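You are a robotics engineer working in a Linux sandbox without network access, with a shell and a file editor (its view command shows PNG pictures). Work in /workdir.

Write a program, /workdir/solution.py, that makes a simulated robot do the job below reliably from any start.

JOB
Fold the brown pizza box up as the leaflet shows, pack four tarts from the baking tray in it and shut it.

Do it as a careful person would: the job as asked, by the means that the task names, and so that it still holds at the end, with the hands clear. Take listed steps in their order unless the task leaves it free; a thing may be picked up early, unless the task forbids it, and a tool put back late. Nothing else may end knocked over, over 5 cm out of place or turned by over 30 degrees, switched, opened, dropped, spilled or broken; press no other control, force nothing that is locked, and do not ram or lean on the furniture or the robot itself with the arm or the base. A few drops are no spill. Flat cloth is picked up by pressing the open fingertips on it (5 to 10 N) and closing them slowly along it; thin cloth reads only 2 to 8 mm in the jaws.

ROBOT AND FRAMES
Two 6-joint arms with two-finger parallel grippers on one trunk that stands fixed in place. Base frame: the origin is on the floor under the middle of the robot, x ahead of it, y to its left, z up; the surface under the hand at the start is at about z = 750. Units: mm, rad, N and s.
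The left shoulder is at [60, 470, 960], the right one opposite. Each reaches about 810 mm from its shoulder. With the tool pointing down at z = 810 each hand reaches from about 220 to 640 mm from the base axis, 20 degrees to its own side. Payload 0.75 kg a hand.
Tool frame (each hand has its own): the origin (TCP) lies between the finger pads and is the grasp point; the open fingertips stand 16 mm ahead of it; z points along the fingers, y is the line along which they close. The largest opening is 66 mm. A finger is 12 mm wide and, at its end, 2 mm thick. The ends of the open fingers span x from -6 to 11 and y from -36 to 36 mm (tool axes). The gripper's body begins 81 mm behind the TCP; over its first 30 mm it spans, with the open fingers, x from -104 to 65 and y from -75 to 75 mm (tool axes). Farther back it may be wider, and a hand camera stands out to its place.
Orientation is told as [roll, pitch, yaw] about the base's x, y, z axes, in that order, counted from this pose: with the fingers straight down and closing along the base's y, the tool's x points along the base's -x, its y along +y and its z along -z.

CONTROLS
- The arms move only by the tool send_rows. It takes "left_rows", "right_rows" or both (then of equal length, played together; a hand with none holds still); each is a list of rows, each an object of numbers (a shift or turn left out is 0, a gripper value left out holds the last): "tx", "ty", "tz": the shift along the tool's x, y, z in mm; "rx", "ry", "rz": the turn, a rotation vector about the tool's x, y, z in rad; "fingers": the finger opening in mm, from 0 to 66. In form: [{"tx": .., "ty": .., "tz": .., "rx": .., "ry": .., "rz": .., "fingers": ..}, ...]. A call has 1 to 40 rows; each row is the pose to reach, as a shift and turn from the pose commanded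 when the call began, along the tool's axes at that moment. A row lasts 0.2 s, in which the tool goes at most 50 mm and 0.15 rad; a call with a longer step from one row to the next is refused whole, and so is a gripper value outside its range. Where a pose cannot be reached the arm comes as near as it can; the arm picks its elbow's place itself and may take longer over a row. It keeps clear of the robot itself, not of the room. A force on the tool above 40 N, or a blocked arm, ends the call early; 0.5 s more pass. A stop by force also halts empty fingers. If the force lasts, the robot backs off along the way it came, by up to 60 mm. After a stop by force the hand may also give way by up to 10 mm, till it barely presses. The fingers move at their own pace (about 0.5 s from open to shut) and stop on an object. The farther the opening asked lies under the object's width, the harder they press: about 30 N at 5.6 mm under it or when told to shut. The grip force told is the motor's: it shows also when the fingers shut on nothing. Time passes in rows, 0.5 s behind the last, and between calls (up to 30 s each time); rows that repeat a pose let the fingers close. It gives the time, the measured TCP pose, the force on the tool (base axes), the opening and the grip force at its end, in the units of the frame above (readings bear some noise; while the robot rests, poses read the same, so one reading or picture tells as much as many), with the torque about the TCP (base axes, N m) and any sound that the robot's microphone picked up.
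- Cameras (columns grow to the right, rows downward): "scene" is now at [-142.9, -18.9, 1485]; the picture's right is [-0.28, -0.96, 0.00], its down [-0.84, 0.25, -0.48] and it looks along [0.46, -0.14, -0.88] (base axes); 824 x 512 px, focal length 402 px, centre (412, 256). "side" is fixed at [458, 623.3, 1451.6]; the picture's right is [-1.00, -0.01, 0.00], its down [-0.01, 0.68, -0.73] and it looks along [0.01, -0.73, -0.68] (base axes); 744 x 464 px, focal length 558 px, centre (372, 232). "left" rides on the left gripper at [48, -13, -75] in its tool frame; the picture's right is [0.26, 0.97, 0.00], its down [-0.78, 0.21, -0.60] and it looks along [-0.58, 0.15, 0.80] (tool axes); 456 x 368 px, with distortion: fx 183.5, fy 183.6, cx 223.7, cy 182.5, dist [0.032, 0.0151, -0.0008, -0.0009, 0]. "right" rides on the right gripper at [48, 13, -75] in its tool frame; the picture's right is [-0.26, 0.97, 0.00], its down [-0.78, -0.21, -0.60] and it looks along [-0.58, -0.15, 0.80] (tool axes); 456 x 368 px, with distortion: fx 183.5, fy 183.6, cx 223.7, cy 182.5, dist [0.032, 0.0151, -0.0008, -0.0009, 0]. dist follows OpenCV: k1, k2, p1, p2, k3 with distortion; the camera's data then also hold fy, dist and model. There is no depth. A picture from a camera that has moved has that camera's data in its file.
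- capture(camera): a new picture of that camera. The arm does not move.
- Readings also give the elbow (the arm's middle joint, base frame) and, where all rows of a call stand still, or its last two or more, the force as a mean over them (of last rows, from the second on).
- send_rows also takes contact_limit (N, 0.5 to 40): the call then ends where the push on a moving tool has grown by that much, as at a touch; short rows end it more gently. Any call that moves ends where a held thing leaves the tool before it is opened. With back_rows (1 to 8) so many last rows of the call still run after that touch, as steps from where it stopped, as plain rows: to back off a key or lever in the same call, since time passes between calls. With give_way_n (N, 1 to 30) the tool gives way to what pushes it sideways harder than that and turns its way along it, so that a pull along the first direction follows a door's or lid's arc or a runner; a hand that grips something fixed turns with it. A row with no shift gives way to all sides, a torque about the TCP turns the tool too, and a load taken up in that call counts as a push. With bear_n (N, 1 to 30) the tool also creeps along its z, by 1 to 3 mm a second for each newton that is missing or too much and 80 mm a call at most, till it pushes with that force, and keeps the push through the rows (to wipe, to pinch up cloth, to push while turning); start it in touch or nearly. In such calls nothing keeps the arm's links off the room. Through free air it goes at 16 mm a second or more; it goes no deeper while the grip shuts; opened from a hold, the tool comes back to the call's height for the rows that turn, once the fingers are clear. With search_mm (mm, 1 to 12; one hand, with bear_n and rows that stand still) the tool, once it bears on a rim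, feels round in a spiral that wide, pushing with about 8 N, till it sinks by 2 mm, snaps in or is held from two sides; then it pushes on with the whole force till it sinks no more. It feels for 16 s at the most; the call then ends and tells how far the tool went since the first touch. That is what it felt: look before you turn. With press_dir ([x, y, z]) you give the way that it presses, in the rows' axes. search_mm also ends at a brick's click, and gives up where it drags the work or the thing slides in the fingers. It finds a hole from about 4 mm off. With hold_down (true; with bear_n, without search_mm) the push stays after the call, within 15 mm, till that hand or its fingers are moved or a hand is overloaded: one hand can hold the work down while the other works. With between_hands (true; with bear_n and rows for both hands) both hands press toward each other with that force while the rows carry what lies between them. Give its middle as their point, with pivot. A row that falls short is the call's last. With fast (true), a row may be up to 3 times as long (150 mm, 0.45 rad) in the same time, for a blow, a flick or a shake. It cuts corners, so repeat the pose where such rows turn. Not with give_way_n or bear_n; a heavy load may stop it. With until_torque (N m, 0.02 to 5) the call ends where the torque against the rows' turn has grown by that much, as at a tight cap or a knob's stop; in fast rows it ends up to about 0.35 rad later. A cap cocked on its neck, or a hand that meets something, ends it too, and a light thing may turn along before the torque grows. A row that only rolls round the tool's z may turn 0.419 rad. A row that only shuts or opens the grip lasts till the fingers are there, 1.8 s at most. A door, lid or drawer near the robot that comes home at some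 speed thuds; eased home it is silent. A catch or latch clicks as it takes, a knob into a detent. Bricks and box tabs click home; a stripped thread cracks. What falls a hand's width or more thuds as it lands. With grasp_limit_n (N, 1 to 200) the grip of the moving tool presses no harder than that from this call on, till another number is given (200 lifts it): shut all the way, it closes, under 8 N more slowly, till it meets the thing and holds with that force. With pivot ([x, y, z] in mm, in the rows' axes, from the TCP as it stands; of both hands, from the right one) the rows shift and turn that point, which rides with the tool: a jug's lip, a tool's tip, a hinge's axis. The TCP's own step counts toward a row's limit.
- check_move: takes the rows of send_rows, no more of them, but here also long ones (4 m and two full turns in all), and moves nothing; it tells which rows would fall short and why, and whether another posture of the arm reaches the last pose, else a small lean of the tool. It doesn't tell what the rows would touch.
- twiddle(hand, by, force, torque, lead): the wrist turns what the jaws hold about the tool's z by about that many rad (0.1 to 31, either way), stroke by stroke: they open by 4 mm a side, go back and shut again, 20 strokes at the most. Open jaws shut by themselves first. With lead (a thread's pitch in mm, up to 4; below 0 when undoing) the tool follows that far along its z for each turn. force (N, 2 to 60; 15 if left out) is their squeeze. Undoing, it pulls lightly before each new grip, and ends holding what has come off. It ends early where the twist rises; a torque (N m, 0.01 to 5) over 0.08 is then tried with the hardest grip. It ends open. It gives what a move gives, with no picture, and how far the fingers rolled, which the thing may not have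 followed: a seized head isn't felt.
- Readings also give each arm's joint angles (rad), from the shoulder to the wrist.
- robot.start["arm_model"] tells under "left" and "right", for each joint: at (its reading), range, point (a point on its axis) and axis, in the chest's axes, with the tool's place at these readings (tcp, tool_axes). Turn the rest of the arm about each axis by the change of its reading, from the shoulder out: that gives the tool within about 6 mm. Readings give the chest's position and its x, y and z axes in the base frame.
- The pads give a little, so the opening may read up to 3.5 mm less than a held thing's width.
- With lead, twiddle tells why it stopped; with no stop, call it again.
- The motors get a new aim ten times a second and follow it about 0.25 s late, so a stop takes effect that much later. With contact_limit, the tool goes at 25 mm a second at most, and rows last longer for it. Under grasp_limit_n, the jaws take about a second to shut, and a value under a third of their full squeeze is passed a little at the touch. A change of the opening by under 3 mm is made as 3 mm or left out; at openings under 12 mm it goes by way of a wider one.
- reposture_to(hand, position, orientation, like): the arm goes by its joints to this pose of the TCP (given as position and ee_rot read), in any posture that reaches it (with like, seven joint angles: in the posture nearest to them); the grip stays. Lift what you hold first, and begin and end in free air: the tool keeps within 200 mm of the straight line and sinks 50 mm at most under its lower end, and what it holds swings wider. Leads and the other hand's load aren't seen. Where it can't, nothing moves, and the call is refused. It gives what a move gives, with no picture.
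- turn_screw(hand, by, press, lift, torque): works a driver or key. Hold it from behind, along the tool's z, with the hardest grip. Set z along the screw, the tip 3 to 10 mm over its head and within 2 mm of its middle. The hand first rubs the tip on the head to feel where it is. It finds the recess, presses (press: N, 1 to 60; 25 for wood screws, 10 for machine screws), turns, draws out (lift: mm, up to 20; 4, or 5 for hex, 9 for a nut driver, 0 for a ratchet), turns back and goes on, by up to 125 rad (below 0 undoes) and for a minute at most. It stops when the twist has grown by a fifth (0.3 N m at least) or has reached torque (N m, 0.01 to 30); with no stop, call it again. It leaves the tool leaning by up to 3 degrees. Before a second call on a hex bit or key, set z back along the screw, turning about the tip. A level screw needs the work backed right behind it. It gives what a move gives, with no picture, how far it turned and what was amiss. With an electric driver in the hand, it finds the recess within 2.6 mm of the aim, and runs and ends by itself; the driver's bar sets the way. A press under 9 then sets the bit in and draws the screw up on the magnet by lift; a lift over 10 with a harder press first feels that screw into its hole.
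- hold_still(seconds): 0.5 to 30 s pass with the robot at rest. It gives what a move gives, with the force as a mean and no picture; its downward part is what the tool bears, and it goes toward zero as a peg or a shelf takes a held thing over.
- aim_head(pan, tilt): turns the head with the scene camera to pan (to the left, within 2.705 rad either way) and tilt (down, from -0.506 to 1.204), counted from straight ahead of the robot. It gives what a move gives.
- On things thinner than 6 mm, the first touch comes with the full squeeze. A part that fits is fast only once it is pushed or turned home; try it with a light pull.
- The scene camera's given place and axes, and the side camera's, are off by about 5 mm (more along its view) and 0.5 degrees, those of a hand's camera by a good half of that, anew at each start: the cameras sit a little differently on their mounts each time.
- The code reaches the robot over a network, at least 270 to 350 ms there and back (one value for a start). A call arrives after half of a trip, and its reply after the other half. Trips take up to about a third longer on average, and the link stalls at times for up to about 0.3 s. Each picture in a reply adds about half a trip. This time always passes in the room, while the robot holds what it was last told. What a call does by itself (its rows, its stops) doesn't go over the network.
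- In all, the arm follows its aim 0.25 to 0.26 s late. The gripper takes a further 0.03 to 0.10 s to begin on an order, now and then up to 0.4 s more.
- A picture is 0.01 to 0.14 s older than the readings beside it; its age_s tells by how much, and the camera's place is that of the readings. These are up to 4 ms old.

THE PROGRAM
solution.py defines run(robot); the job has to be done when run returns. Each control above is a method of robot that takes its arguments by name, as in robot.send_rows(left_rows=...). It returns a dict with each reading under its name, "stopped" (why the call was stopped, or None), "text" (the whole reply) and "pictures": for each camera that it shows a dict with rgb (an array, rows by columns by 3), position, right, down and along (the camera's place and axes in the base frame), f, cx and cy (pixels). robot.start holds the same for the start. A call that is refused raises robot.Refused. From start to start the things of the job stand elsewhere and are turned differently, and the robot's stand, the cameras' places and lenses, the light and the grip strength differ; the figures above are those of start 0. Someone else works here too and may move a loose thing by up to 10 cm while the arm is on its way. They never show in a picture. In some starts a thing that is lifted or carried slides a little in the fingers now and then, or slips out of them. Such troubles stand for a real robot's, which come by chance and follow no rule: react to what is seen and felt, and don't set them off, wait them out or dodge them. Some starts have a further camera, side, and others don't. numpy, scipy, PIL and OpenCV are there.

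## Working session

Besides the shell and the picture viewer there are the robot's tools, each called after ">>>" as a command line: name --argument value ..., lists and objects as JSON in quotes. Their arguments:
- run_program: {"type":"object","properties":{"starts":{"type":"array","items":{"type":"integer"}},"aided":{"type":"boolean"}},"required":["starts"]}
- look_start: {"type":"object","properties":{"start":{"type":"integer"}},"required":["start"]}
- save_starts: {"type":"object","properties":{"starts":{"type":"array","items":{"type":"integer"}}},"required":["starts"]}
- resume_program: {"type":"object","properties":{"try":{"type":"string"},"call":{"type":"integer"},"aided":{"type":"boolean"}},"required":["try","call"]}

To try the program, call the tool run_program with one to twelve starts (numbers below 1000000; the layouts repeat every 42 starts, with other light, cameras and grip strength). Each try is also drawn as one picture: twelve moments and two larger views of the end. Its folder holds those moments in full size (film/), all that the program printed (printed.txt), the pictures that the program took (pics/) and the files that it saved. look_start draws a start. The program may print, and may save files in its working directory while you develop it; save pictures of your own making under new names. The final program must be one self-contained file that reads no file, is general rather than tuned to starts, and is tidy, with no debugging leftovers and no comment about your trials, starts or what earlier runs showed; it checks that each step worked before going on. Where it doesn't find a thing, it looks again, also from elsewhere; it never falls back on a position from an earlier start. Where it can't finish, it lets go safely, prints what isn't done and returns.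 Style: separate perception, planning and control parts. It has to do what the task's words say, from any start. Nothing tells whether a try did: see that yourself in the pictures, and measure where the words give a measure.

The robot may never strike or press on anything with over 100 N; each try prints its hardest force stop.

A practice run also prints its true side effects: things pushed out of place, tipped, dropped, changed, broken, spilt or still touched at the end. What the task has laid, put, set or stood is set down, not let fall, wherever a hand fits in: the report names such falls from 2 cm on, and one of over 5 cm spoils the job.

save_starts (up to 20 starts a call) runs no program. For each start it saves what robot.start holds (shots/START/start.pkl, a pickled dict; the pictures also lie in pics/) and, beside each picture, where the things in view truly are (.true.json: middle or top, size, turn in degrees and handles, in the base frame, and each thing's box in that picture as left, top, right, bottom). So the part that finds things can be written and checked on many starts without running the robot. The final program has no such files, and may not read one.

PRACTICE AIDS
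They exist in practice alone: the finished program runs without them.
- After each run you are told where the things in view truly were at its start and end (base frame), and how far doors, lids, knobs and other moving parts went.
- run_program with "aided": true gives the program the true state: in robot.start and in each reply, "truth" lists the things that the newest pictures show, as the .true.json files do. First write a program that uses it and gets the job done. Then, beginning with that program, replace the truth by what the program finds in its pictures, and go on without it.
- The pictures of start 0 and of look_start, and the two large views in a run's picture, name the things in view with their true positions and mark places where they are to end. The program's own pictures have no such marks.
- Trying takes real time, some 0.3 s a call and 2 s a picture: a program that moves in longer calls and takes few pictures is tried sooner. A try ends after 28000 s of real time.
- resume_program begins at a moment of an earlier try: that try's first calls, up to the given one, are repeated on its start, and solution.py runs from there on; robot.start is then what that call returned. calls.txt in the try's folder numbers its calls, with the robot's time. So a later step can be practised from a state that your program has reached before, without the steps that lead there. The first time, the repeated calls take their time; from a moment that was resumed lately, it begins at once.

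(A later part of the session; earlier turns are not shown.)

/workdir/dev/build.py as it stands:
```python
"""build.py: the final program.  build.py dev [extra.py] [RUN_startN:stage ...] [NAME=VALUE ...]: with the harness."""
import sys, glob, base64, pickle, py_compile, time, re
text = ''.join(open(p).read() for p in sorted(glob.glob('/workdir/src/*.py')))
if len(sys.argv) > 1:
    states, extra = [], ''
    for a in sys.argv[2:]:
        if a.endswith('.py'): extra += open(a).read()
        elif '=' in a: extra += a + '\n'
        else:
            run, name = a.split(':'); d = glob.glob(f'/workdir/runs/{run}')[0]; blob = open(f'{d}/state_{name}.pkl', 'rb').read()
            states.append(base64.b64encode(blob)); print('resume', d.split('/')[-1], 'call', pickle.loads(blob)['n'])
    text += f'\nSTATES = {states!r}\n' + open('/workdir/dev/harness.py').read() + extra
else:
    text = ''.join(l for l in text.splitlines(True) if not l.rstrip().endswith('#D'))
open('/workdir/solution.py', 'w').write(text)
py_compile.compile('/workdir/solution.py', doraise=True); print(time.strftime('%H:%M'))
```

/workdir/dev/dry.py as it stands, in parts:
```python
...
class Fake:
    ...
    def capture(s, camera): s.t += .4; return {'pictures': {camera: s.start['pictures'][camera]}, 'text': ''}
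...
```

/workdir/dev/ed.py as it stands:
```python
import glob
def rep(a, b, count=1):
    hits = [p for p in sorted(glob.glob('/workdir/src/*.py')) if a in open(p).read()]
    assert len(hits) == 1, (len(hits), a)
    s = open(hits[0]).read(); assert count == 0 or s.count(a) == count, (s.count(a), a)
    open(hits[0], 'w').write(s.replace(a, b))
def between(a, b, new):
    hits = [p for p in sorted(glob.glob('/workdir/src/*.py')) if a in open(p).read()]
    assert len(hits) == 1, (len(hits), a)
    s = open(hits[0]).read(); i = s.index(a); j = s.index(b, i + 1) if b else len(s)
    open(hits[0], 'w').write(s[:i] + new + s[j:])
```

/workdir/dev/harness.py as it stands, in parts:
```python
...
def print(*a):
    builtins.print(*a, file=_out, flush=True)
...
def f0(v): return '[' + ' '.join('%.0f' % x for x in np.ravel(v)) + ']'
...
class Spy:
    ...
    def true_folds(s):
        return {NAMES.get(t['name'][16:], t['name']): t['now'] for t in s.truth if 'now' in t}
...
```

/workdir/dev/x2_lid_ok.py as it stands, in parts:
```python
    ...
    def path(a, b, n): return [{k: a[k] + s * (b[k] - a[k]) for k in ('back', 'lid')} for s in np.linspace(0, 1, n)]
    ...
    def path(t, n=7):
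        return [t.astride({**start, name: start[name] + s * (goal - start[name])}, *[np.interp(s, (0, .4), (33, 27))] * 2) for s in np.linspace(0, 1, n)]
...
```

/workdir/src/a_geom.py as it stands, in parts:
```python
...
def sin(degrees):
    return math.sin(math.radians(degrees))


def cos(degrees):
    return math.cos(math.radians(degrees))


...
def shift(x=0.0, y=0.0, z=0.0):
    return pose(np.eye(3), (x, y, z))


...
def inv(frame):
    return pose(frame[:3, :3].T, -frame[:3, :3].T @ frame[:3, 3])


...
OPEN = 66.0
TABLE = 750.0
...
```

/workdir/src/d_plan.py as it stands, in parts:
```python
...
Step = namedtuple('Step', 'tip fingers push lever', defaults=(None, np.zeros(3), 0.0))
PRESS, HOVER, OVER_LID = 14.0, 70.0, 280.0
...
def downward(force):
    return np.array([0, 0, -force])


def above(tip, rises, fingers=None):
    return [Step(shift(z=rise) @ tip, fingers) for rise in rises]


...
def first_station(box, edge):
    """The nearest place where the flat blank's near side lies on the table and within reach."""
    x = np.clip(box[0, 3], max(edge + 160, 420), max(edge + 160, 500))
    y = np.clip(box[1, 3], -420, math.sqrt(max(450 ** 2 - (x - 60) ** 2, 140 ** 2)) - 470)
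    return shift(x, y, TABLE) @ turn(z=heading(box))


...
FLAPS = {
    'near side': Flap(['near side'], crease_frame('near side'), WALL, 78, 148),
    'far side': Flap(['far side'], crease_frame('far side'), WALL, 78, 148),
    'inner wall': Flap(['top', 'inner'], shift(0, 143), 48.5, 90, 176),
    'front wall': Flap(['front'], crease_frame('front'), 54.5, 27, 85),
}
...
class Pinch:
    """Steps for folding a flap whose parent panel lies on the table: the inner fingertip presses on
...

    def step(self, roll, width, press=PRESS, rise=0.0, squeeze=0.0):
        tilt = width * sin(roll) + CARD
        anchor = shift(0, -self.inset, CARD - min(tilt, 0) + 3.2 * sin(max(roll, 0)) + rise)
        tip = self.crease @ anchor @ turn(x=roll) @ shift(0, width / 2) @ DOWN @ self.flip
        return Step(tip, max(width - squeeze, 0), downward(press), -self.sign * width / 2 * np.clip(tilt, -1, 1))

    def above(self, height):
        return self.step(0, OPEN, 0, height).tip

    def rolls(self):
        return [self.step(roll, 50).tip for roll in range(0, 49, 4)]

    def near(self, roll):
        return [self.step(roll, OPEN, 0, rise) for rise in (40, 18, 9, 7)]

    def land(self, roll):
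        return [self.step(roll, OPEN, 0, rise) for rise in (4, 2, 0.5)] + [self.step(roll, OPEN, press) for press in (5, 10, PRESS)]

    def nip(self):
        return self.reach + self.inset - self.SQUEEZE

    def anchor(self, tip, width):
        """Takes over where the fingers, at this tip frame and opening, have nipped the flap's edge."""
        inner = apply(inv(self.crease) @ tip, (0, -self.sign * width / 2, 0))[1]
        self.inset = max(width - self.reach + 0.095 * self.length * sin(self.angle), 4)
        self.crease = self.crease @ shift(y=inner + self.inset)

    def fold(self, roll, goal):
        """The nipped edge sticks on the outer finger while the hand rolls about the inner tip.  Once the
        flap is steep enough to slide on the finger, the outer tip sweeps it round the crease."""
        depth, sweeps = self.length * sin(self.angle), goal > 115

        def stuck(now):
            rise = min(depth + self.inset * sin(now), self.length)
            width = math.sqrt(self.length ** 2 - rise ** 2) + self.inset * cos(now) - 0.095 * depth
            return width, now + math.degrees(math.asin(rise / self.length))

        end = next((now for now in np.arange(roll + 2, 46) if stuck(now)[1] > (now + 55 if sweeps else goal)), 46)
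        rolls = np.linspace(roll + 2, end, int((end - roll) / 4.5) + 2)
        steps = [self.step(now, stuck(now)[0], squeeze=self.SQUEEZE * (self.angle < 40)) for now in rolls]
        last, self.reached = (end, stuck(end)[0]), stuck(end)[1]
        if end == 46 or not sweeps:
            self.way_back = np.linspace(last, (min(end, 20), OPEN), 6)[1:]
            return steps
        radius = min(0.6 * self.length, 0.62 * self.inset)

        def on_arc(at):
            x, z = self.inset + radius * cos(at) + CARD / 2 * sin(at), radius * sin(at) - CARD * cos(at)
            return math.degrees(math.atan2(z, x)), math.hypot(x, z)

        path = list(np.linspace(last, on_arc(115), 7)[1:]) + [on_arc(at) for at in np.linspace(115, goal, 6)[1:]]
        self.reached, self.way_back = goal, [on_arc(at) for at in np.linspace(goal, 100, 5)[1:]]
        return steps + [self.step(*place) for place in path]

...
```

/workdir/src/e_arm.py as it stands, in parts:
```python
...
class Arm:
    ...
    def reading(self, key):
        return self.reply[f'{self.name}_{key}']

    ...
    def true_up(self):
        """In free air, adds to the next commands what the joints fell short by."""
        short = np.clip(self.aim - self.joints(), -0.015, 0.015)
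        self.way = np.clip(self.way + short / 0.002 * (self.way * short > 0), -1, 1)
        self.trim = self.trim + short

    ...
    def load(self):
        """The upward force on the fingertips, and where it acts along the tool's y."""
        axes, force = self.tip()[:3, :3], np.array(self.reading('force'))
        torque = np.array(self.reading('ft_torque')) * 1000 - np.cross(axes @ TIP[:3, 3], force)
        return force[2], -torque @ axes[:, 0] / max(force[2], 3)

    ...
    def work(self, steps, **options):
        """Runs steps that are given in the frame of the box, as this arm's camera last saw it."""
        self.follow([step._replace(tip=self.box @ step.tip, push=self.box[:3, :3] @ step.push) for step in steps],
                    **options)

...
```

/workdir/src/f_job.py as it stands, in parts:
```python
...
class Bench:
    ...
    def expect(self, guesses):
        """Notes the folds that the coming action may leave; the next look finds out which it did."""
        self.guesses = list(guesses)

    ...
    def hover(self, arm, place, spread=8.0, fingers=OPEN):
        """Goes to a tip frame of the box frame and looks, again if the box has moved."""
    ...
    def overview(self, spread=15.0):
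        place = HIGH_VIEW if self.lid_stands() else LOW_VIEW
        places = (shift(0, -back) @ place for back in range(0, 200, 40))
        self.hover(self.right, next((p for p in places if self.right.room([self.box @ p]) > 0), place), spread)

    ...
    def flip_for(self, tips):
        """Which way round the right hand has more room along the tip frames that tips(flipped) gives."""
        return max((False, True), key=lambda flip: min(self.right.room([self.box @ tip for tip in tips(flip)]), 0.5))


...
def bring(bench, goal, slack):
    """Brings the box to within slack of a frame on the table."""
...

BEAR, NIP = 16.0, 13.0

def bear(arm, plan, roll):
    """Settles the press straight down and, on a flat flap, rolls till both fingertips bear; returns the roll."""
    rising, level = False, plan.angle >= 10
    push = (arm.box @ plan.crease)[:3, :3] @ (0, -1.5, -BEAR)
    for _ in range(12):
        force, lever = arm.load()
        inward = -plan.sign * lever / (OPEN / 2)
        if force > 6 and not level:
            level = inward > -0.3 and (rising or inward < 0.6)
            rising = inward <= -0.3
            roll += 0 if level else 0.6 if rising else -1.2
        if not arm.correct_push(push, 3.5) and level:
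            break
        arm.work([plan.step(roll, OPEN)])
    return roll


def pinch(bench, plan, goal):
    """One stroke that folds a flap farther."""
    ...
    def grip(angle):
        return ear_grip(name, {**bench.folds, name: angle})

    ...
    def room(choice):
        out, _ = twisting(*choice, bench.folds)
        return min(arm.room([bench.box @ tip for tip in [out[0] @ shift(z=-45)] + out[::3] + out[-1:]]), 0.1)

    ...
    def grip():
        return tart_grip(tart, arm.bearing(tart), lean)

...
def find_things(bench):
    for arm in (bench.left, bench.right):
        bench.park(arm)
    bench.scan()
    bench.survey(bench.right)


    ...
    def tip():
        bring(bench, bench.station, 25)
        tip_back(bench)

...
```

```bash
cd /workdir && python3 - <<'EOF'
import sys; sys.path.insert(0,'dev')
from ed import *
rep("""        steps = [self.step(now, stuck(now)[0], squeeze=self.SQUEEZE * (self.angle < 40)) for now in rolls]
""","""        steps = [self.step(now, stuck(now)[0]) for now in rolls]
        if self.angle < 40:
            steps = [step._replace(fingers=max(stuck(end)[0] - self.SQUEEZE, 0)) for step in steps]
""")
rep("def step(self, roll, width, press=PRESS, rise=0.0, squeeze=0.0):","def step(self, roll, width, press=PRESS, rise=0.0):")
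rep("Step(tip, max(width - squeeze, 0), downward(press)","Step(tip, width, downward(press)")
rep("BEAR, NIP = 16.0, 13.0","BEAR, NIP = 16.0, 11.0")
rep("            roll += 0 if level else 0.6 if rising else -1.2\n","            roll = max(roll + (0 if level else 0.6 if rising else -1.2), -6)\n")
EOF
cat > dev/x4.py <<'EOF'
def exp(bench):
    find_things(bench)
    arm = bench.right
    bring(bench, first_station(bench.box, bench.edge), 25)
    for name, hinge in (('inner wall', 'inner'), ('far side', 'far side'), ('near side', 'near side')):
        flap = FLAPS[name]
        for k in range(3):
            flipped = bench.flip_for(lambda flip: Pinch(flap.crease, flap.length, flip, 0).rolls())
            plan = Pinch(flap.crease, flap.length, flipped, 0)
            if arm.room([bench.box @ t for t in plan.rolls()]) < 0.05: print('unreachable', name); break
            bench.hover(arm, plan.above(70))
            pinch(bench, plan, 148)
            bench.robot.capture(camera='right'); tf = bench.robot.true_folds()
            bench.expect({h: a for h in flap.hinges} for a in (0, 10, 20, 30)); bench.overview()
            tf |= bench.robot.true_folds(); rest = sum(tf.get(h, 0) for h in flap.hinges)
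            print('RESULT', name, k, 'rest %.0f' % rest)
            if rest > 2: break
EOF
python3 dev/build.py dev dev/x4.py
```

```text
00:50
```

>>> run_program --starts '[0,1,6]' --aided true

```text
start 0: the program ran to its end; ended at 45 s after 21 calls; force stops 0; side effects: none; picture: runs/061_start0/film.png
truly, at the start (base frame, mm): brown pizza box middle [438.0, -149.0, 751.0], turned 156.0 degrees; tart middle [501.0, 224.0, 764.0], turned 87.0 degrees; brown pizza box inside top [438.0, -150.0, 753.0], turned 156.0 degrees; tart middle [564.0, 124.0, 764.0], turned 37.0 degrees; tart middle [583.0, 206.0, 764.0], turned 137.0 degrees; tart middle [482.0, 143.0, 764.0], turned -13.0 degrees; baking tray middle [532.0, 174.0, 754.0], turned -13.0 degrees; brown pizza box right front ear middle [385.0, 3.0, 751.0], turned to -0.0 degrees (shut 90.0, open 0.0); brown pizza box right side middle [337.0, -104.0, 751.0], turned to 0.0 degrees (shut 90.0, open 0.0); red towel middle [416.0, 440.0, 771.0], its own corners [[446.0, 491.0, 751.0], [460.0, 377.0, 751.0], [414.0, 402.0, 787.0], [389.0, 546.0, 751.0]], 27% lying open; brown pizza box right back ear middle [291.0, -209.0, 751.0], turned to 0.0 degrees (shut 90.0, open 0.0); brown pizza box inner wall middle [508.0, 7.0, 751.0], turned to 0.0 degrees (shut 90.0, open 0.0); brown pizza box wall top middle [497.0, -18.0, 751.0], turned to -0.0 degrees (shut 90.0, open 0.0); brown pizza box front wall middle [486.0, -43.0, 751.0], turned to -0.0 degrees (shut 90.0, open 0.0); brown pizza box back wall middle [391.0, -255.0, 751.0], turned to -0.0 degrees (shut 90.0, open 0.0); brown pizza box right lid wing middle [253.0, -317.0, 751.0], turned to 0.0 degrees (shut 90.0, open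 0.0)
truly, at the end (base frame, mm): brown pizza box middle [438.0, -227.0, 751.0], turned 158.0 degrees; tart middle [501.0, 224.0, 764.0], turned 87.0 degrees; brown pizza box inside top [438.0, -229.0, 753.0], turned 158.0 degrees; tart middle [564.0, 124.0, 764.0], turned 37.0 degrees; tart middle [583.0, 206.0, 764.0], turned 137.0 degrees; tart middle [482.0, 143.0, 764.0], turned -13.0 degrees; brown pizza box inner wall middle [503.0, -70.0, 752.0], turned to -0.0 degrees (shut 90.0, open 0.0); brown pizza box wall top middle [493.0, -95.0, 752.0], turned to -0.0 degrees (shut 90.0, open 0.0); brown pizza box front wall middle [483.0, -120.0, 752.0], turned to 0.0 degrees (shut 90.0, open 0.0); brown pizza box left front ear middle [585.0, -161.0, 752.0], turned to 0.2 degrees (shut 90.0, open 0.0); brown pizza box right front ear middle [381.0, -76.0, 752.0], turned to 0.0 degrees (shut 90.0, open 0.0); brown pizza box left side middle [541.0, -269.0, 752.0], turned to 0.1 degrees (shut 90.0, open 0.0); brown pizza box right side middle [336.0, -185.0, 752.0], turned to 0.2 degrees (shut 90.0, open 0.0); red towel middle [416.0, 440.0, 771.0], its own corners [[446.0, 491.0, 751.0], [460.0, 377.0, 751.0], [414.0, 402.0, 787.0], [389.0, 546.0, 751.0]], 27% lying open; baking tray middle [532.0, 174.0, 754.0], turned -13.0 degrees; brown pizza box back wall middle [394.0, -334.0, 751.0], turned to 0.0 degrees (shut 90.0, open 0.0)
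truly, parts that move: brown pizza box right front ear turns from 90 (shut) to 0 (open) degrees: -0 at the start, -0 to -0 on the way, 0 at the end; brown pizza box right side turns from 90 (shut) to 0 (open) degrees: 0 at the start, 0 to 0.2 on the way, 0.2 at the end; brown pizza box right back ear turns from 90 (shut) to 0 (open) degrees: 0 at the start, 0 to 0.2 on the way, 0.2 at the end; brown pizza box inner wall turns from 90 (shut) to 0 (open) degrees: 0 at the start, 0 to 0 on the way, -0 at the end; brown pizza box wall top turns from 90 (shut) to 0 (open) degrees: -0 at the start, -0 to -0 on the way, -0 at the end; brown pizza box front wall turns from 90 (shut) to 0 (open) degrees: -0 at the start, -0 to -0 on the way, 0 at the end; brown pizza box back wall turns from 90 (shut) to 0 (open) degrees: -0 at the start, -0 to -0 on the way, 0 at the end; brown pizza box right lid wing turns from 90 (shut) to 0 (open) degrees: 0 at the start, 0 to 0 on the way, 0 at the end

start 1: the program ran to its end; ended at 50 s after 24 calls; force stops 0; side effects: none; picture: runs/061_start1/film.png
truly, at the start (base frame, mm): brown pizza box middle [333.0, -138.0, 751.0], turned 173.0 degrees; tart middle [493.0, 263.0, 764.0], turned 144.0 degrees; brown pizza box inside top [333.0, -140.0, 753.0], turned 173.0 degrees; tart middle [401.0, 188.0, 764.0], turned -6.0 degrees; tart middle [409.0, 271.0, 764.0], turned 94.0 degrees; tart middle [484.0, 179.0, 764.0], turned 44.0 degrees; brown pizza box front wall middle [348.0, -23.0, 751.0], turned to -0.0 degrees (shut 90.0, open 0.0); brown pizza box wall top middle [351.0, 4.0, 751.0], turned to -0.0 degrees (shut 90.0, open 0.0); brown pizza box inner wall middle [354.0, 31.0, 751.0], turned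 to 0.0 degrees (shut 90.0, open 0.0); brown pizza box left front ear middle [457.0, -35.0, 751.0], turned to -0.0 degrees (shut 90.0, open 0.0); brown pizza box right front ear middle [238.0, -8.0, 751.0], turned to -0.0 degrees (shut 90.0, open 0.0); brown pizza box left side middle [443.0, -152.0, 751.0], turned to 0.0 degrees (shut 90.0, open 0.0); brown pizza box right side middle [223.0, -124.0, 751.0], turned to 0.0 degrees (shut 90.0, open 0.0); baking tray middle [447.0, 225.0, 754.0], turned -6.0 degrees; brown pizza box back wall middle [318.0, -253.0, 751.0], turned to -0.0 degrees (shut 90.0, open 0.0); brown pizza box left back ear middle [428.0, -266.0, 751.0], turned to 0.0 degrees (shut 90.0, open 0.0)
truly, at the end (base frame, mm): brown pizza box middle [418.0, -191.0, 751.0], turned 168.0 degrees; tart middle [493.0, 263.0, 764.0], turned 144.0 degrees; brown pizza box inside top [418.0, -193.0, 753.0], turned 168.0 degrees; tart middle [401.0, 188.0, 764.0], turned -6.0 degrees; tart middle [409.0, 271.0, 764.0], turned 94.0 degrees; tart middle [484.0, 179.0, 764.0], turned 44.0 degrees; brown pizza box inner wall middle [452.0, -25.0, 752.0], turned to 0.0 degrees (shut 90.0, open 0.0); brown pizza box wall top middle [446.0, -51.0, 752.0], turned to 0.0 degrees (shut 90.0, open 0.0); brown pizza box front wall middle [441.0, -78.0, 752.0], turned to 0.0 degrees (shut 90.0, open 0.0); brown pizza box left front ear middle [550.0, -98.0, 752.0], turned to 0.0 degrees (shut 90.0, open 0.0); brown pizza box right front ear middle [333.0, -54.0, 752.0], turned to -0.0 degrees (shut 90.0, open 0.0); brown pizza box left side middle [526.0, -213.0, 752.0], turned to 0.2 degrees (shut 90.0, open 0.0); brown pizza box right side middle [309.0, -169.0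, 752.0], turned to 0.2 degrees (shut 90.0, open 0.0); box leaflet middle [694.0, -101.0, 883.0], turned -91.0 degrees; baking tray middle [447.0, 225.0, 754.0], turned -6.0 degrees; red towel middle [316.0, 540.0, 771.0], its own corners [[346.0, 591.0, 751.0], [360.0, 477.0, 751.0], [314.0, 502.0, 787.0], [289.0, 646.0, 751.0]], 27% lying open
truly, parts that move: brown pizza box front wall turns from 90 (shut) to 0 (open) degrees: -0 at the start, -0 to -0 on the way, 0 at the end; brown pizza box wall top turns from 90 (shut) to 0 (open) degrees: -0 at the start, -0 to -0 on the way, 0 at the end; brown pizza box inner wall turns from 90 (shut) to 0 (open) degrees: 0 at the start, 0 to 0 on the way, 0 at the end; brown pizza box left front ear turns from 90 (shut) to 0 (open) degrees: -0 at the start, -0 to -0 on the way, 0 at the end; brown pizza box right front ear turns from 90 (shut) to 0 (open) degrees: -0 at the start, -0 to -0 on the way, -0 at the end; brown pizza box left side turns from 90 (shut) to 0 (open) degrees: 0 at the start, 0 to 0.2 on the way, 0.2 at the end; brown pizza box right side turns from 90 (shut) to 0 (open) degrees: 0 at the start, 0 to 0.2 on the way, 0.2 at the end; brown pizza box back wall turns from 90 (shut) to 0 (open) degrees: -0 at the start, -0 to -0 on the way, 0 at the end

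start 6: the program ran to its end; ended at 262 s after 132 calls; force stops 0; side effects: none; picture: runs/061_start6/film.png
truly, at the start (base frame, mm): brown pizza box middle [366.0, -313.0, 751.0], turned 168.0 degrees; tart middle [309.0, 50.0, 764.0], turned -118.0 degrees; brown pizza box inside top [366.0, -314.0, 753.0], turned 168.0 degrees; tart middle [396.0, -31.0, 764.0], turned 92.0 degrees; tart middle [393.0, 53.0, 764.0], turned 142.0 degrees; tart middle [312.0, -34.0, 764.0], turned -168.0 degrees; baking tray middle [352.0, 10.0, 754.0], turned 92.0 degrees; brown pizza box right side middle [258.0, -290.0, 751.0], turned to 0.0 degrees (shut 90.0, open 0.0); brown pizza box front wall middle [389.0, -199.0, 751.0], turned to -0.0 degrees (shut 90.0, open 0.0); brown pizza box right front ear middle [281.0, -175.0, 751.0], turned to -0.0 degrees (shut 90.0, open 0.0); brown pizza box wall top middle [395.0, -172.0, 751.0], turned to -0.0 degrees (shut 90.0, open 0.0); brown pizza box inner wall middle [400.0, -146.0, 751.0], turned to 0.0 degrees (shut 90.0, open 0.0); brown pizza box back wall middle [343.0, -426.0, 751.0], turned to -0.0 degrees (shut 90.0, open 0.0); brown pizza box right back ear middle [235.0, -403.0, 751.0], turned to 0.0 degrees (shut 90.0, open 0.0); brown pizza box left side middle [474.0, -335.0, 751.0], turned to 0.0 degrees (shut 90.0, open 0.0); brown pizza box left front ear middle [498.0, -220.0, 751.0], turned to -0.0 degrees (shut 90.0, open 0.0)
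truly, at the end (base frame, mm): brown pizza box middle [405.0, -320.0, 751.0], turned 167.0 degrees; tart middle [309.0, 50.0, 764.0], turned -118.0 degrees; brown pizza box inside top [405.0, -321.0, 753.0], turned 167.0 degrees; tart middle [396.0, -31.0, 764.0], turned 92.0 degrees; tart middle [393.0, 53.0, 764.0], turned 142.0 degrees; tart middle [312.0, -34.0, 764.0], turned -168.0 degrees; brown pizza box back wall middle [379.0, -432.0, 752.0], turned to 0.1 degrees (shut 90.0, open 0.0); brown pizza box right back ear middle [272.0, -407.0, 752.0], turned to 0.3 degrees (shut 90.0, open 0.0); brown pizza box lid middle [354.0, -540.0, 752.0], turned to -0.1 degrees (shut 90.0, open 0.0); brown pizza box left back ear middle [487.0, -457.0, 752.0], turned to 0.2 degrees (shut 90.0, open 0.0); brown pizza box right lid wing middle [255.0, -520.0, 752.0], turned to 0.0 degrees (shut 90.0, open 0.0); brown pizza box right side middle [298.0, -294.0, 752.0], turned to 0.1 degrees (shut 90.0, open 0.0); brown pizza box left lid wing middle [451.0, -566.0, 752.0], turned to 0.0 degrees (shut 90.0, open 0.0); brown pizza box left side middle [513.0, -345.0, 752.0], turned to 0.1 degrees (shut 90.0, open 0.0); red towel middle [366.0, 340.0, 771.0], its own corners [[396.0, 391.0, 751.0], [410.0, 277.0, 751.0], [364.0, 302.0, 787.0], [339.0, 446.0, 751.0]], 27% lying open; brown pizza box lid flap middle [330.0, -643.0, 752.0], turned to 0.0 degrees (shut 90.0, open 0.0)
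truly, parts that move: brown pizza box right side turns from 90 (shut) to 0 (open) degrees: 0 at the start, 0 to 0.3 on the way, 0.1 at the end; brown pizza box front wall turns from 90 (shut) to 0 (open) degrees: -0 at the start, -0.2 to 0.1 on the way, 0 at the end; brown pizza box right front ear turns from 90 (shut) to 0 (open) degrees: -0 at the start, -0 to 0.2 on the way, 0.2 at the end; brown pizza box wall top turns from 90 (shut) to 0 (open) degrees: -0 at the start, -0 to 4.1 on the way, 4.1 at the end; brown pizza box inner wall turns from 90 (shut) to 0 (open) degrees: 0 at the start, -1 to 0 on the way, -1 at the end; brown pizza box back wall turns from 90 (shut) to 0 (open) degrees: -0 at the start, -0 to 0.1 on the way, 0.1 at the end; brown pizza box right back ear turns from 90 (shut) to 0 (open) degrees: 0 at the start, 0 to 0.3 on the way, 0.3 at the end; brown pizza box left side turns from 90 (shut) to 0 (open) degrees: 0 at the start, 0 to 0.4 on the way, 0.1 at the end
```

```bash
cd /workdir && for s in 0 1 6; do echo "--- $s"; grep -v look runs/061_start$s/out.txt | cut -c1-200; done
```

```text
--- 0
6 scan 0.81 [442 -156 -23] T[438 -149 -24]
FAILURE a pose is out of the right arm's reach follow:1110 < work:1118 < pinch:1415 < exp:1992 < run:1969
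real 40 s
--- 1
6 scan 0.73 [336 -152 -7] T[333 -138 -7]
   TEXT 23 right hand out of reach, approached as far as the arm can: row 6 (row 6: joint 2 at its end (1 is at the shoulder); short by 10.0 mm and 0.017 rad)
   STOP 23 short of its goal [4.6, 3.7, 13.7]
FAILURE the right arm was short of its goal send:1152 < follow:1114 < work:1118 < pinch:1417 < exp:1992 < run:1969
real 50 s
--- 6
6 scan 0.78 [374 -306 -12] T[366 -313 -12]
27 nip -1.8 in [-12 2] /12 out [49 0] w61 g9 F [-1 -1 16]
28 swept 57 in [-9 3] /12 out [25 39] w49 g0 F [1 -0 16]
29 peek [418 -314 -14] 
RESULT inner wall 0 rest 1
42 nip -2.4 in [-11 3] /12 out [49 0] w60 g9 F [-3 -2 18]
43 swept 55 in [-9 3] /11 out [26 38] w49 g0 F [0 1 17]
44 peek [417 -318 -14] 
RESULT inner wall 1 rest 3
56 nip -2.4 in [-9 2] /12 out [49 -0] w58 g9 F [1 -2 13]
57 swept 55 in [-8 4] /10 out [25 38] w47 g0 F [-1 2 14]
58 peek [417 -320 -14] 
RESULT far side 0 rest 0
70 nip -1.8 in [-13 2] /12 out [48 -0] w61 g10 F [1 1 17]
71 swept 57 in [-12 4] /13 out [22 38] w48 g0 F [1 -1 16]
72 peek [416 -320 -14] 
RESULT far side 1 rest 0
85 nip -1.8 in [-10 2] /12 out [49 0] w58 g9 F [1 -2 15]
86 swept 55 in [-10 4] /10 out [24 38] w47 g0 F [-1 2 15]
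87 peek [417 -320 -14] 
RESULT far side 2 rest 0
99 nip -2.4 in [-10 2] /12 out [48 -1] w58 g10 F [-0 0 16]
100 swept 55 in [-8 2] /10 out [25 36] w47 g0 F [-0 -2 19]
101 peek [413 -321 -14] 
RESULT near side 0 rest 0
112 nip -2.4 in [-10 2] /12 out [49 -0] w59 g9 F [-2 1 14]
113 swept 55 in [-8 2] /11 out [25 36] w48 g0 F [-2 -0 19]
114 peek [409 -320 -13] 
RESULT near side 1 rest 0
125 nip -2.4 in [-10 2] /12 out [49 -0] w59 g8 F [-2 1 16]
126 swept 55 in [-8 2] /11 out [25 36] w47 g0 F [-1 1 21]
127 peek [405 -320 -13] 
RESULT near side 2 rest 0
real 189 s
```

```bash
cd /workdir && cat > dev/x4.py <<'EOF'
def exp(bench):
    global BEAR
    find_things(bench)
    arm = bench.right
    bring(bench, shift(420, -330, TABLE), 25)
    yaw0 = round([t for t in bench.robot.start['truth'] if t['name'] == 'brown pizza box'][0]['yaw'])
    for name, hinge, lim, BEAR in (('far side', 'far side', 11, 16), ('far side', 'far side', 15, 20), ('near side', 'near side', 15, 20), ('near side', 'near side', 20, 25), ('inner wall', 'inner', 13, 18)):
        flap = FLAPS[name]
        if abs(bench.robot.true_folds().get(hinge, 0)) > 2: continue
        flipped = bench.flip_for(lambda flip: Pinch(flap.crease, flap.length, flip, 0).rolls())
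        plan = Pinch(flap.crease, flap.length, flipped, 0)
        bench.hover(arm, plan.above(70))
        roll = -3.0
        arm.work(plan.near(roll)); arm.true_up(); arm.work(plan.land(roll), grasp_limit_n=lim)
        roll = bear(arm, plan, roll)
        arm.grip([OPEN - 4, plan.nip() - 4])
        w, g = arm.reading('width'), arm.reading('grasp_force')
        C = arm.box @ plan.crease
        plan.anchor(inv(arm.box) @ arm.tip(), w)
        print(name, 'lim', lim, 'bear', BEAR, 'roll %.1f w%.0f g%.0f' % (roll, w, g))
        for r in (2, 5, 7, 9, 11, 13, 15, 18, 21, 25):
            width = math.sqrt(48 ** 2 - (plan.inset * sin(r)) ** 2) + plan.inset * cos(r)
            arm.work([plan.step(r, width)._replace(fingers=None)])
            bench.robot.capture(camera='right'); tf = bench.robot.true_folds(); angle = sum(tf.get(h, 0) for h in flap.hinges)
            F = C[:3, :3].T @ arm.reading('force'); ww = arm.reading('width')
            T = inv(arm.box @ plan.crease) @ arm.tip(); rr = math.degrees(math.asin(plan.sign * T[2, 1]))
            print('   r %d (%.1f) angle %.1f w%.1f g%.0f F%s edge force %.1f' % (r, rr, angle, ww, arm.reading('grasp_force'), f0(F), (-plan.sign * arm.load()[1] - ww / 2) * F[2] / ww))
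            if angle < r - 4: break
        arm.work([plan.step(r, OPEN, 3), plan.step(r, OPEN, 0, 5), plan.step(r / 2, OPEN, 0, 30), plan.step(0, OPEN, 0, 70)])
        bench.robot.capture(camera='right'); tf = bench.robot.true_folds(); print('   rest', [tf.get(h) for h in flap.hinges])
        bench.expect({h: a for h in flap.hinges} for a in (0, 10)); bench.overview()
EOF
python3 dev/build.py dev dev/x4.py
```

```text
01:11
```

>>> run_program --starts '[6]' --aided true

```text
start 6: the program ran to its end; ended at 208 s after 150 calls; force stops 0; side effects: none; picture: runs/062_start6/film.png
truly, at the start (base frame, mm): brown pizza box middle [366.0, -313.0, 751.0], turned 168.0 degrees; tart middle [309.0, 50.0, 764.0], turned -118.0 degrees; brown pizza box inside top [366.0, -314.0, 753.0], turned 168.0 degrees; tart middle [396.0, -31.0, 764.0], turned 92.0 degrees; tart middle [393.0, 53.0, 764.0], turned 142.0 degrees; tart middle [312.0, -34.0, 764.0], turned -168.0 degrees; baking tray middle [352.0, 10.0, 754.0], turned 92.0 degrees; brown pizza box right side middle [258.0, -290.0, 751.0], turned to 0.0 degrees (shut 90.0, open 0.0); brown pizza box front wall middle [389.0, -199.0, 751.0], turned to -0.0 degrees (shut 90.0, open 0.0); brown pizza box right front ear middle [281.0, -175.0, 751.0], turned to -0.0 degrees (shut 90.0, open 0.0); brown pizza box wall top middle [395.0, -172.0, 751.0], turned to -0.0 degrees (shut 90.0, open 0.0); brown pizza box inner wall middle [400.0, -146.0, 751.0], turned to 0.0 degrees (shut 90.0, open 0.0); brown pizza box back wall middle [343.0, -426.0, 751.0], turned to -0.0 degrees (shut 90.0, open 0.0); brown pizza box right back ear middle [235.0, -403.0, 751.0], turned to 0.0 degrees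 (shut 90.0, open 0.0); brown pizza box left side middle [474.0, -335.0, 751.0], turned to 0.0 degrees (shut 90.0, open 0.0); brown pizza box left front ear middle [498.0, -220.0, 751.0], turned to -0.0 degrees (shut 90.0, open 0.0)
truly, at the end (base frame, mm): brown pizza box middle [411.0, -336.0, 752.0], turned 167.0 degrees; tart middle [309.0, 50.0, 764.0], turned -118.0 degrees; brown pizza box inside top [411.0, -338.0, 753.0], turned 167.0 degrees; tart middle [396.0, -31.0, 764.0], turned 92.0 degrees; tart middle [393.0, 53.0, 764.0], turned 142.0 degrees; tart middle [312.0, -34.0, 764.0], turned -168.0 degrees; brown pizza box back wall middle [385.0, -449.0, 751.0], turned to 0.0 degrees (shut 90.0, open 0.0); brown pizza box right back ear middle [278.0, -424.0, 756.0], turned to 0.2 degrees (shut 90.0, open 0.0); brown pizza box lid middle [361.0, -557.0, 751.0], turned to -0.0 degrees (shut 90.0, open 0.0); brown pizza box left back ear middle [493.0, -473.0, 752.0], turned to 0.2 degrees (shut 90.0, open 0.0); brown pizza box right side middle [303.0, -312.0, 756.0], turned to 11.3 degrees (shut 90.0, open 0.0); brown pizza box right lid wing middle [262.0, -538.0, 752.0], turned to 0.0 degrees (shut 90.0, open 0.0); brown pizza box left side middle [519.0, -360.0, 752.0], turned to 1.5 degrees (shut 90.0, open 0.0); brown pizza box left lid wing middle [459.0, -582.0, 752.0], turned to 0.0 degrees (shut 90.0, open 0.0); red towel middle [366.0, 340.0, 771.0], its own corners [[396.0, 391.0, 751.0], [410.0, 277.0, 751.0], [364.0, 302.0, 787.0], [339.0, 446.0, 751.0]], 27% lying open; brown pizza box front wall middle [436.0, -223.0, 752.0], turned to -0.0 degrees (shut 90.0, open 0.0)
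truly, parts that move: brown pizza box right side turns from 90 (shut) to 0 (open) degrees: 0 at the start, 0 to 32.8 on the way, 11.3 at the end; brown pizza box front wall turns from 90 (shut) to 0 (open) degrees: -0 at the start, -0.1 to 0.3 on the way, -0 at the end; brown pizza box right front ear turns from 90 (shut) to 0 (open) degrees: -0 at the start, -0 to -0 on the way, 0 at the end; brown pizza box wall top turns from 90 (shut) to 0 (open) degrees: -0 at the start, -0 to 15.3 on the way, 1.1 at the end; brown pizza box inner wall turns from 90 (shut) to 0 (open) degrees: 0 at the start, -0.4 to 14.1 on the way, -0.4 at the end; brown pizza box back wall turns from 90 (shut) to 0 (open) degrees: -0 at the start, -0 to 0.1 on the way, 0 at the end; brown pizza box right back ear turns from 90 (shut) to 0 (open) degrees: 0 at the start, 0 to 0.2 on the way, 0.2 at the end; brown pizza box left side turns from 90 (shut) to 0 (open) degrees: 0 at the start, 0 to 16.4 on the way, 1.5 at the end
```

```bash
cd /workdir && d=$(ls -d runs/*_start6 | tail -1); echo $d; grep -v look $d/out.txt | cut -c1-200
```

```text
runs/062_start6
6 scan 0.78 [374 -306 -12] T[366 -313 -12]
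far side lim 11 bear 16 roll -1.8 w61 g9
   r 2 (1.4) angle 5.1 w60.7 g10 F[-2 5 13] edge force 4.5
   r 5 (4.9) angle 9.5 w60.5 g10 F[-2 5 13] edge force 5.6
   r 7 (6.3) angle 11.3 w60.3 g10 F[-1 6 13] edge force 6.3
   r 9 (8.5) angle 14.0 w59.9 g9 F[-2 6 12] edge force 6.0
   r 11 (10.3) angle 0.1 w50.0 g0 F[1 2 15] edge force 2.2
   rest [0.1]
far side lim 15 bear 20 roll -1.8 w61 g16
   r 2 (1.7) angle 5.5 w60.5 g16 F[1 3 20] edge force 3.2
   r 5 (4.6) angle 9.3 w60.1 g15 F[-2 6 19] edge force 5.0
   r 7 (6.6) angle 11.8 w59.9 g14 F[-1 5 18] edge force 6.5
   r 9 (8.5) angle 14.2 w59.8 g14 F[-1 6 18] edge force 6.4
   r 11 (10.6) angle 16.4 w59.6 g12 F[-2 5 17] edge force 6.5
   r 13 (12.2) angle 1.4 w50.8 g0 F[1 1 20] edge force 2.6
   rest [1.5]
near side lim 15 bear 20 roll -2.4 w58 g12
   r 2 (1.8) angle 5.8 w58.1 g16 F[-3 4 21] edge force 3.3
   r 5 (4.5) angle 9.2 w58.0 g16 F[-0 3 18] edge force 4.6
   r 7 (6.5) angle 11.6 w57.1 g12 F[-1 3 17] edge force 5.5
   r 9 (8.5) angle 13.7 w56.3 g14 F[-1 2 17] edge force 6.6
   r 11 (10.5) angle 15.7 w56.2 g13 F[-1 4 18] edge force 6.5
   r 13 (12.7) angle 0.7 w49.0 g0 F[1 1 13] edge force -0.3
   rest [0.9]
near side lim 20 bear 25 roll -2.4 w58 g18
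   r 2 (1.9) angle 6.5 w58.0 g17 F[-2 1 24] edge force 3.4
   r 5 (4.8) angle 10.1 w57.6 g20 F[-2 2 23] edge force 4.5
   r 7 (7.4) angle 12.7 w54.7 g15 F[-1 2 25] edge force 4.6
   r 9 (9.0) angle 14.5 w54.7 g14 F[-2 2 25] edge force 5.5
   r 11 (10.8) angle 16.8 w54.5 g14 F[-1 2 24] edge force 6.3
   r 13 (12.9) angle 19.1 w54.4 g14 F[-1 2 24] edge force 7.4
   r 15 (14.8) angle 21.2 w54.2 g13 F[-2 1 23] edge force 6.2
   r 18 (18.0) angle 25.0 w53.8 g12 F[-2 2 24] edge force 6.3
   r 21 (20.9) angle 28.4 w53.5 g10 F[-2 2 25] edge force 6.2
   r 25 (25.2) angle 32.8 w52.4 g6 F[-2 2 23] edge force 7.1
   rest [11.3]
inner wall lim 13 bear 18 roll -1.8 w60 g12
   r 2 (2.1) angle 5.8 w59.4 g11 F[2 4 16] edge force 2.4
   r 5 (4.9) angle 9.4 w59.2 g11 F[2 6 14] edge force 3.5
   r 7 (6.8) angle 11.5 w59.0 g10 F[1 5 14] edge force 3.5
   r 9 (9.0) angle 12.8 w51.5 g6 F[3 5 14] edge force 3.6
   r 11 (10.9) angle 14.8 w51.3 g5 F[4 6 12] edge force 4.0
   r 13 (12.8) angle 16.7 w51.3 g5 F[4 7 13] edge force 3.7
   r 15 (15.0) angle 19.1 w51.1 g5 F[3 6 12] edge force 4.4
   r 18 (17.8) angle 22.0 w51.1 g4 F[4 6 13] edge force 3.4
   r 21 (21.0) angle 25.5 w50.9 g4 F[3 6 11] edge force 3.7
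   r 25 (24.6) angle 29.4 w50.8 g4 F[3 5 12] edge force 2.6
   rest [1.1, -0.4]
real 166 s
```

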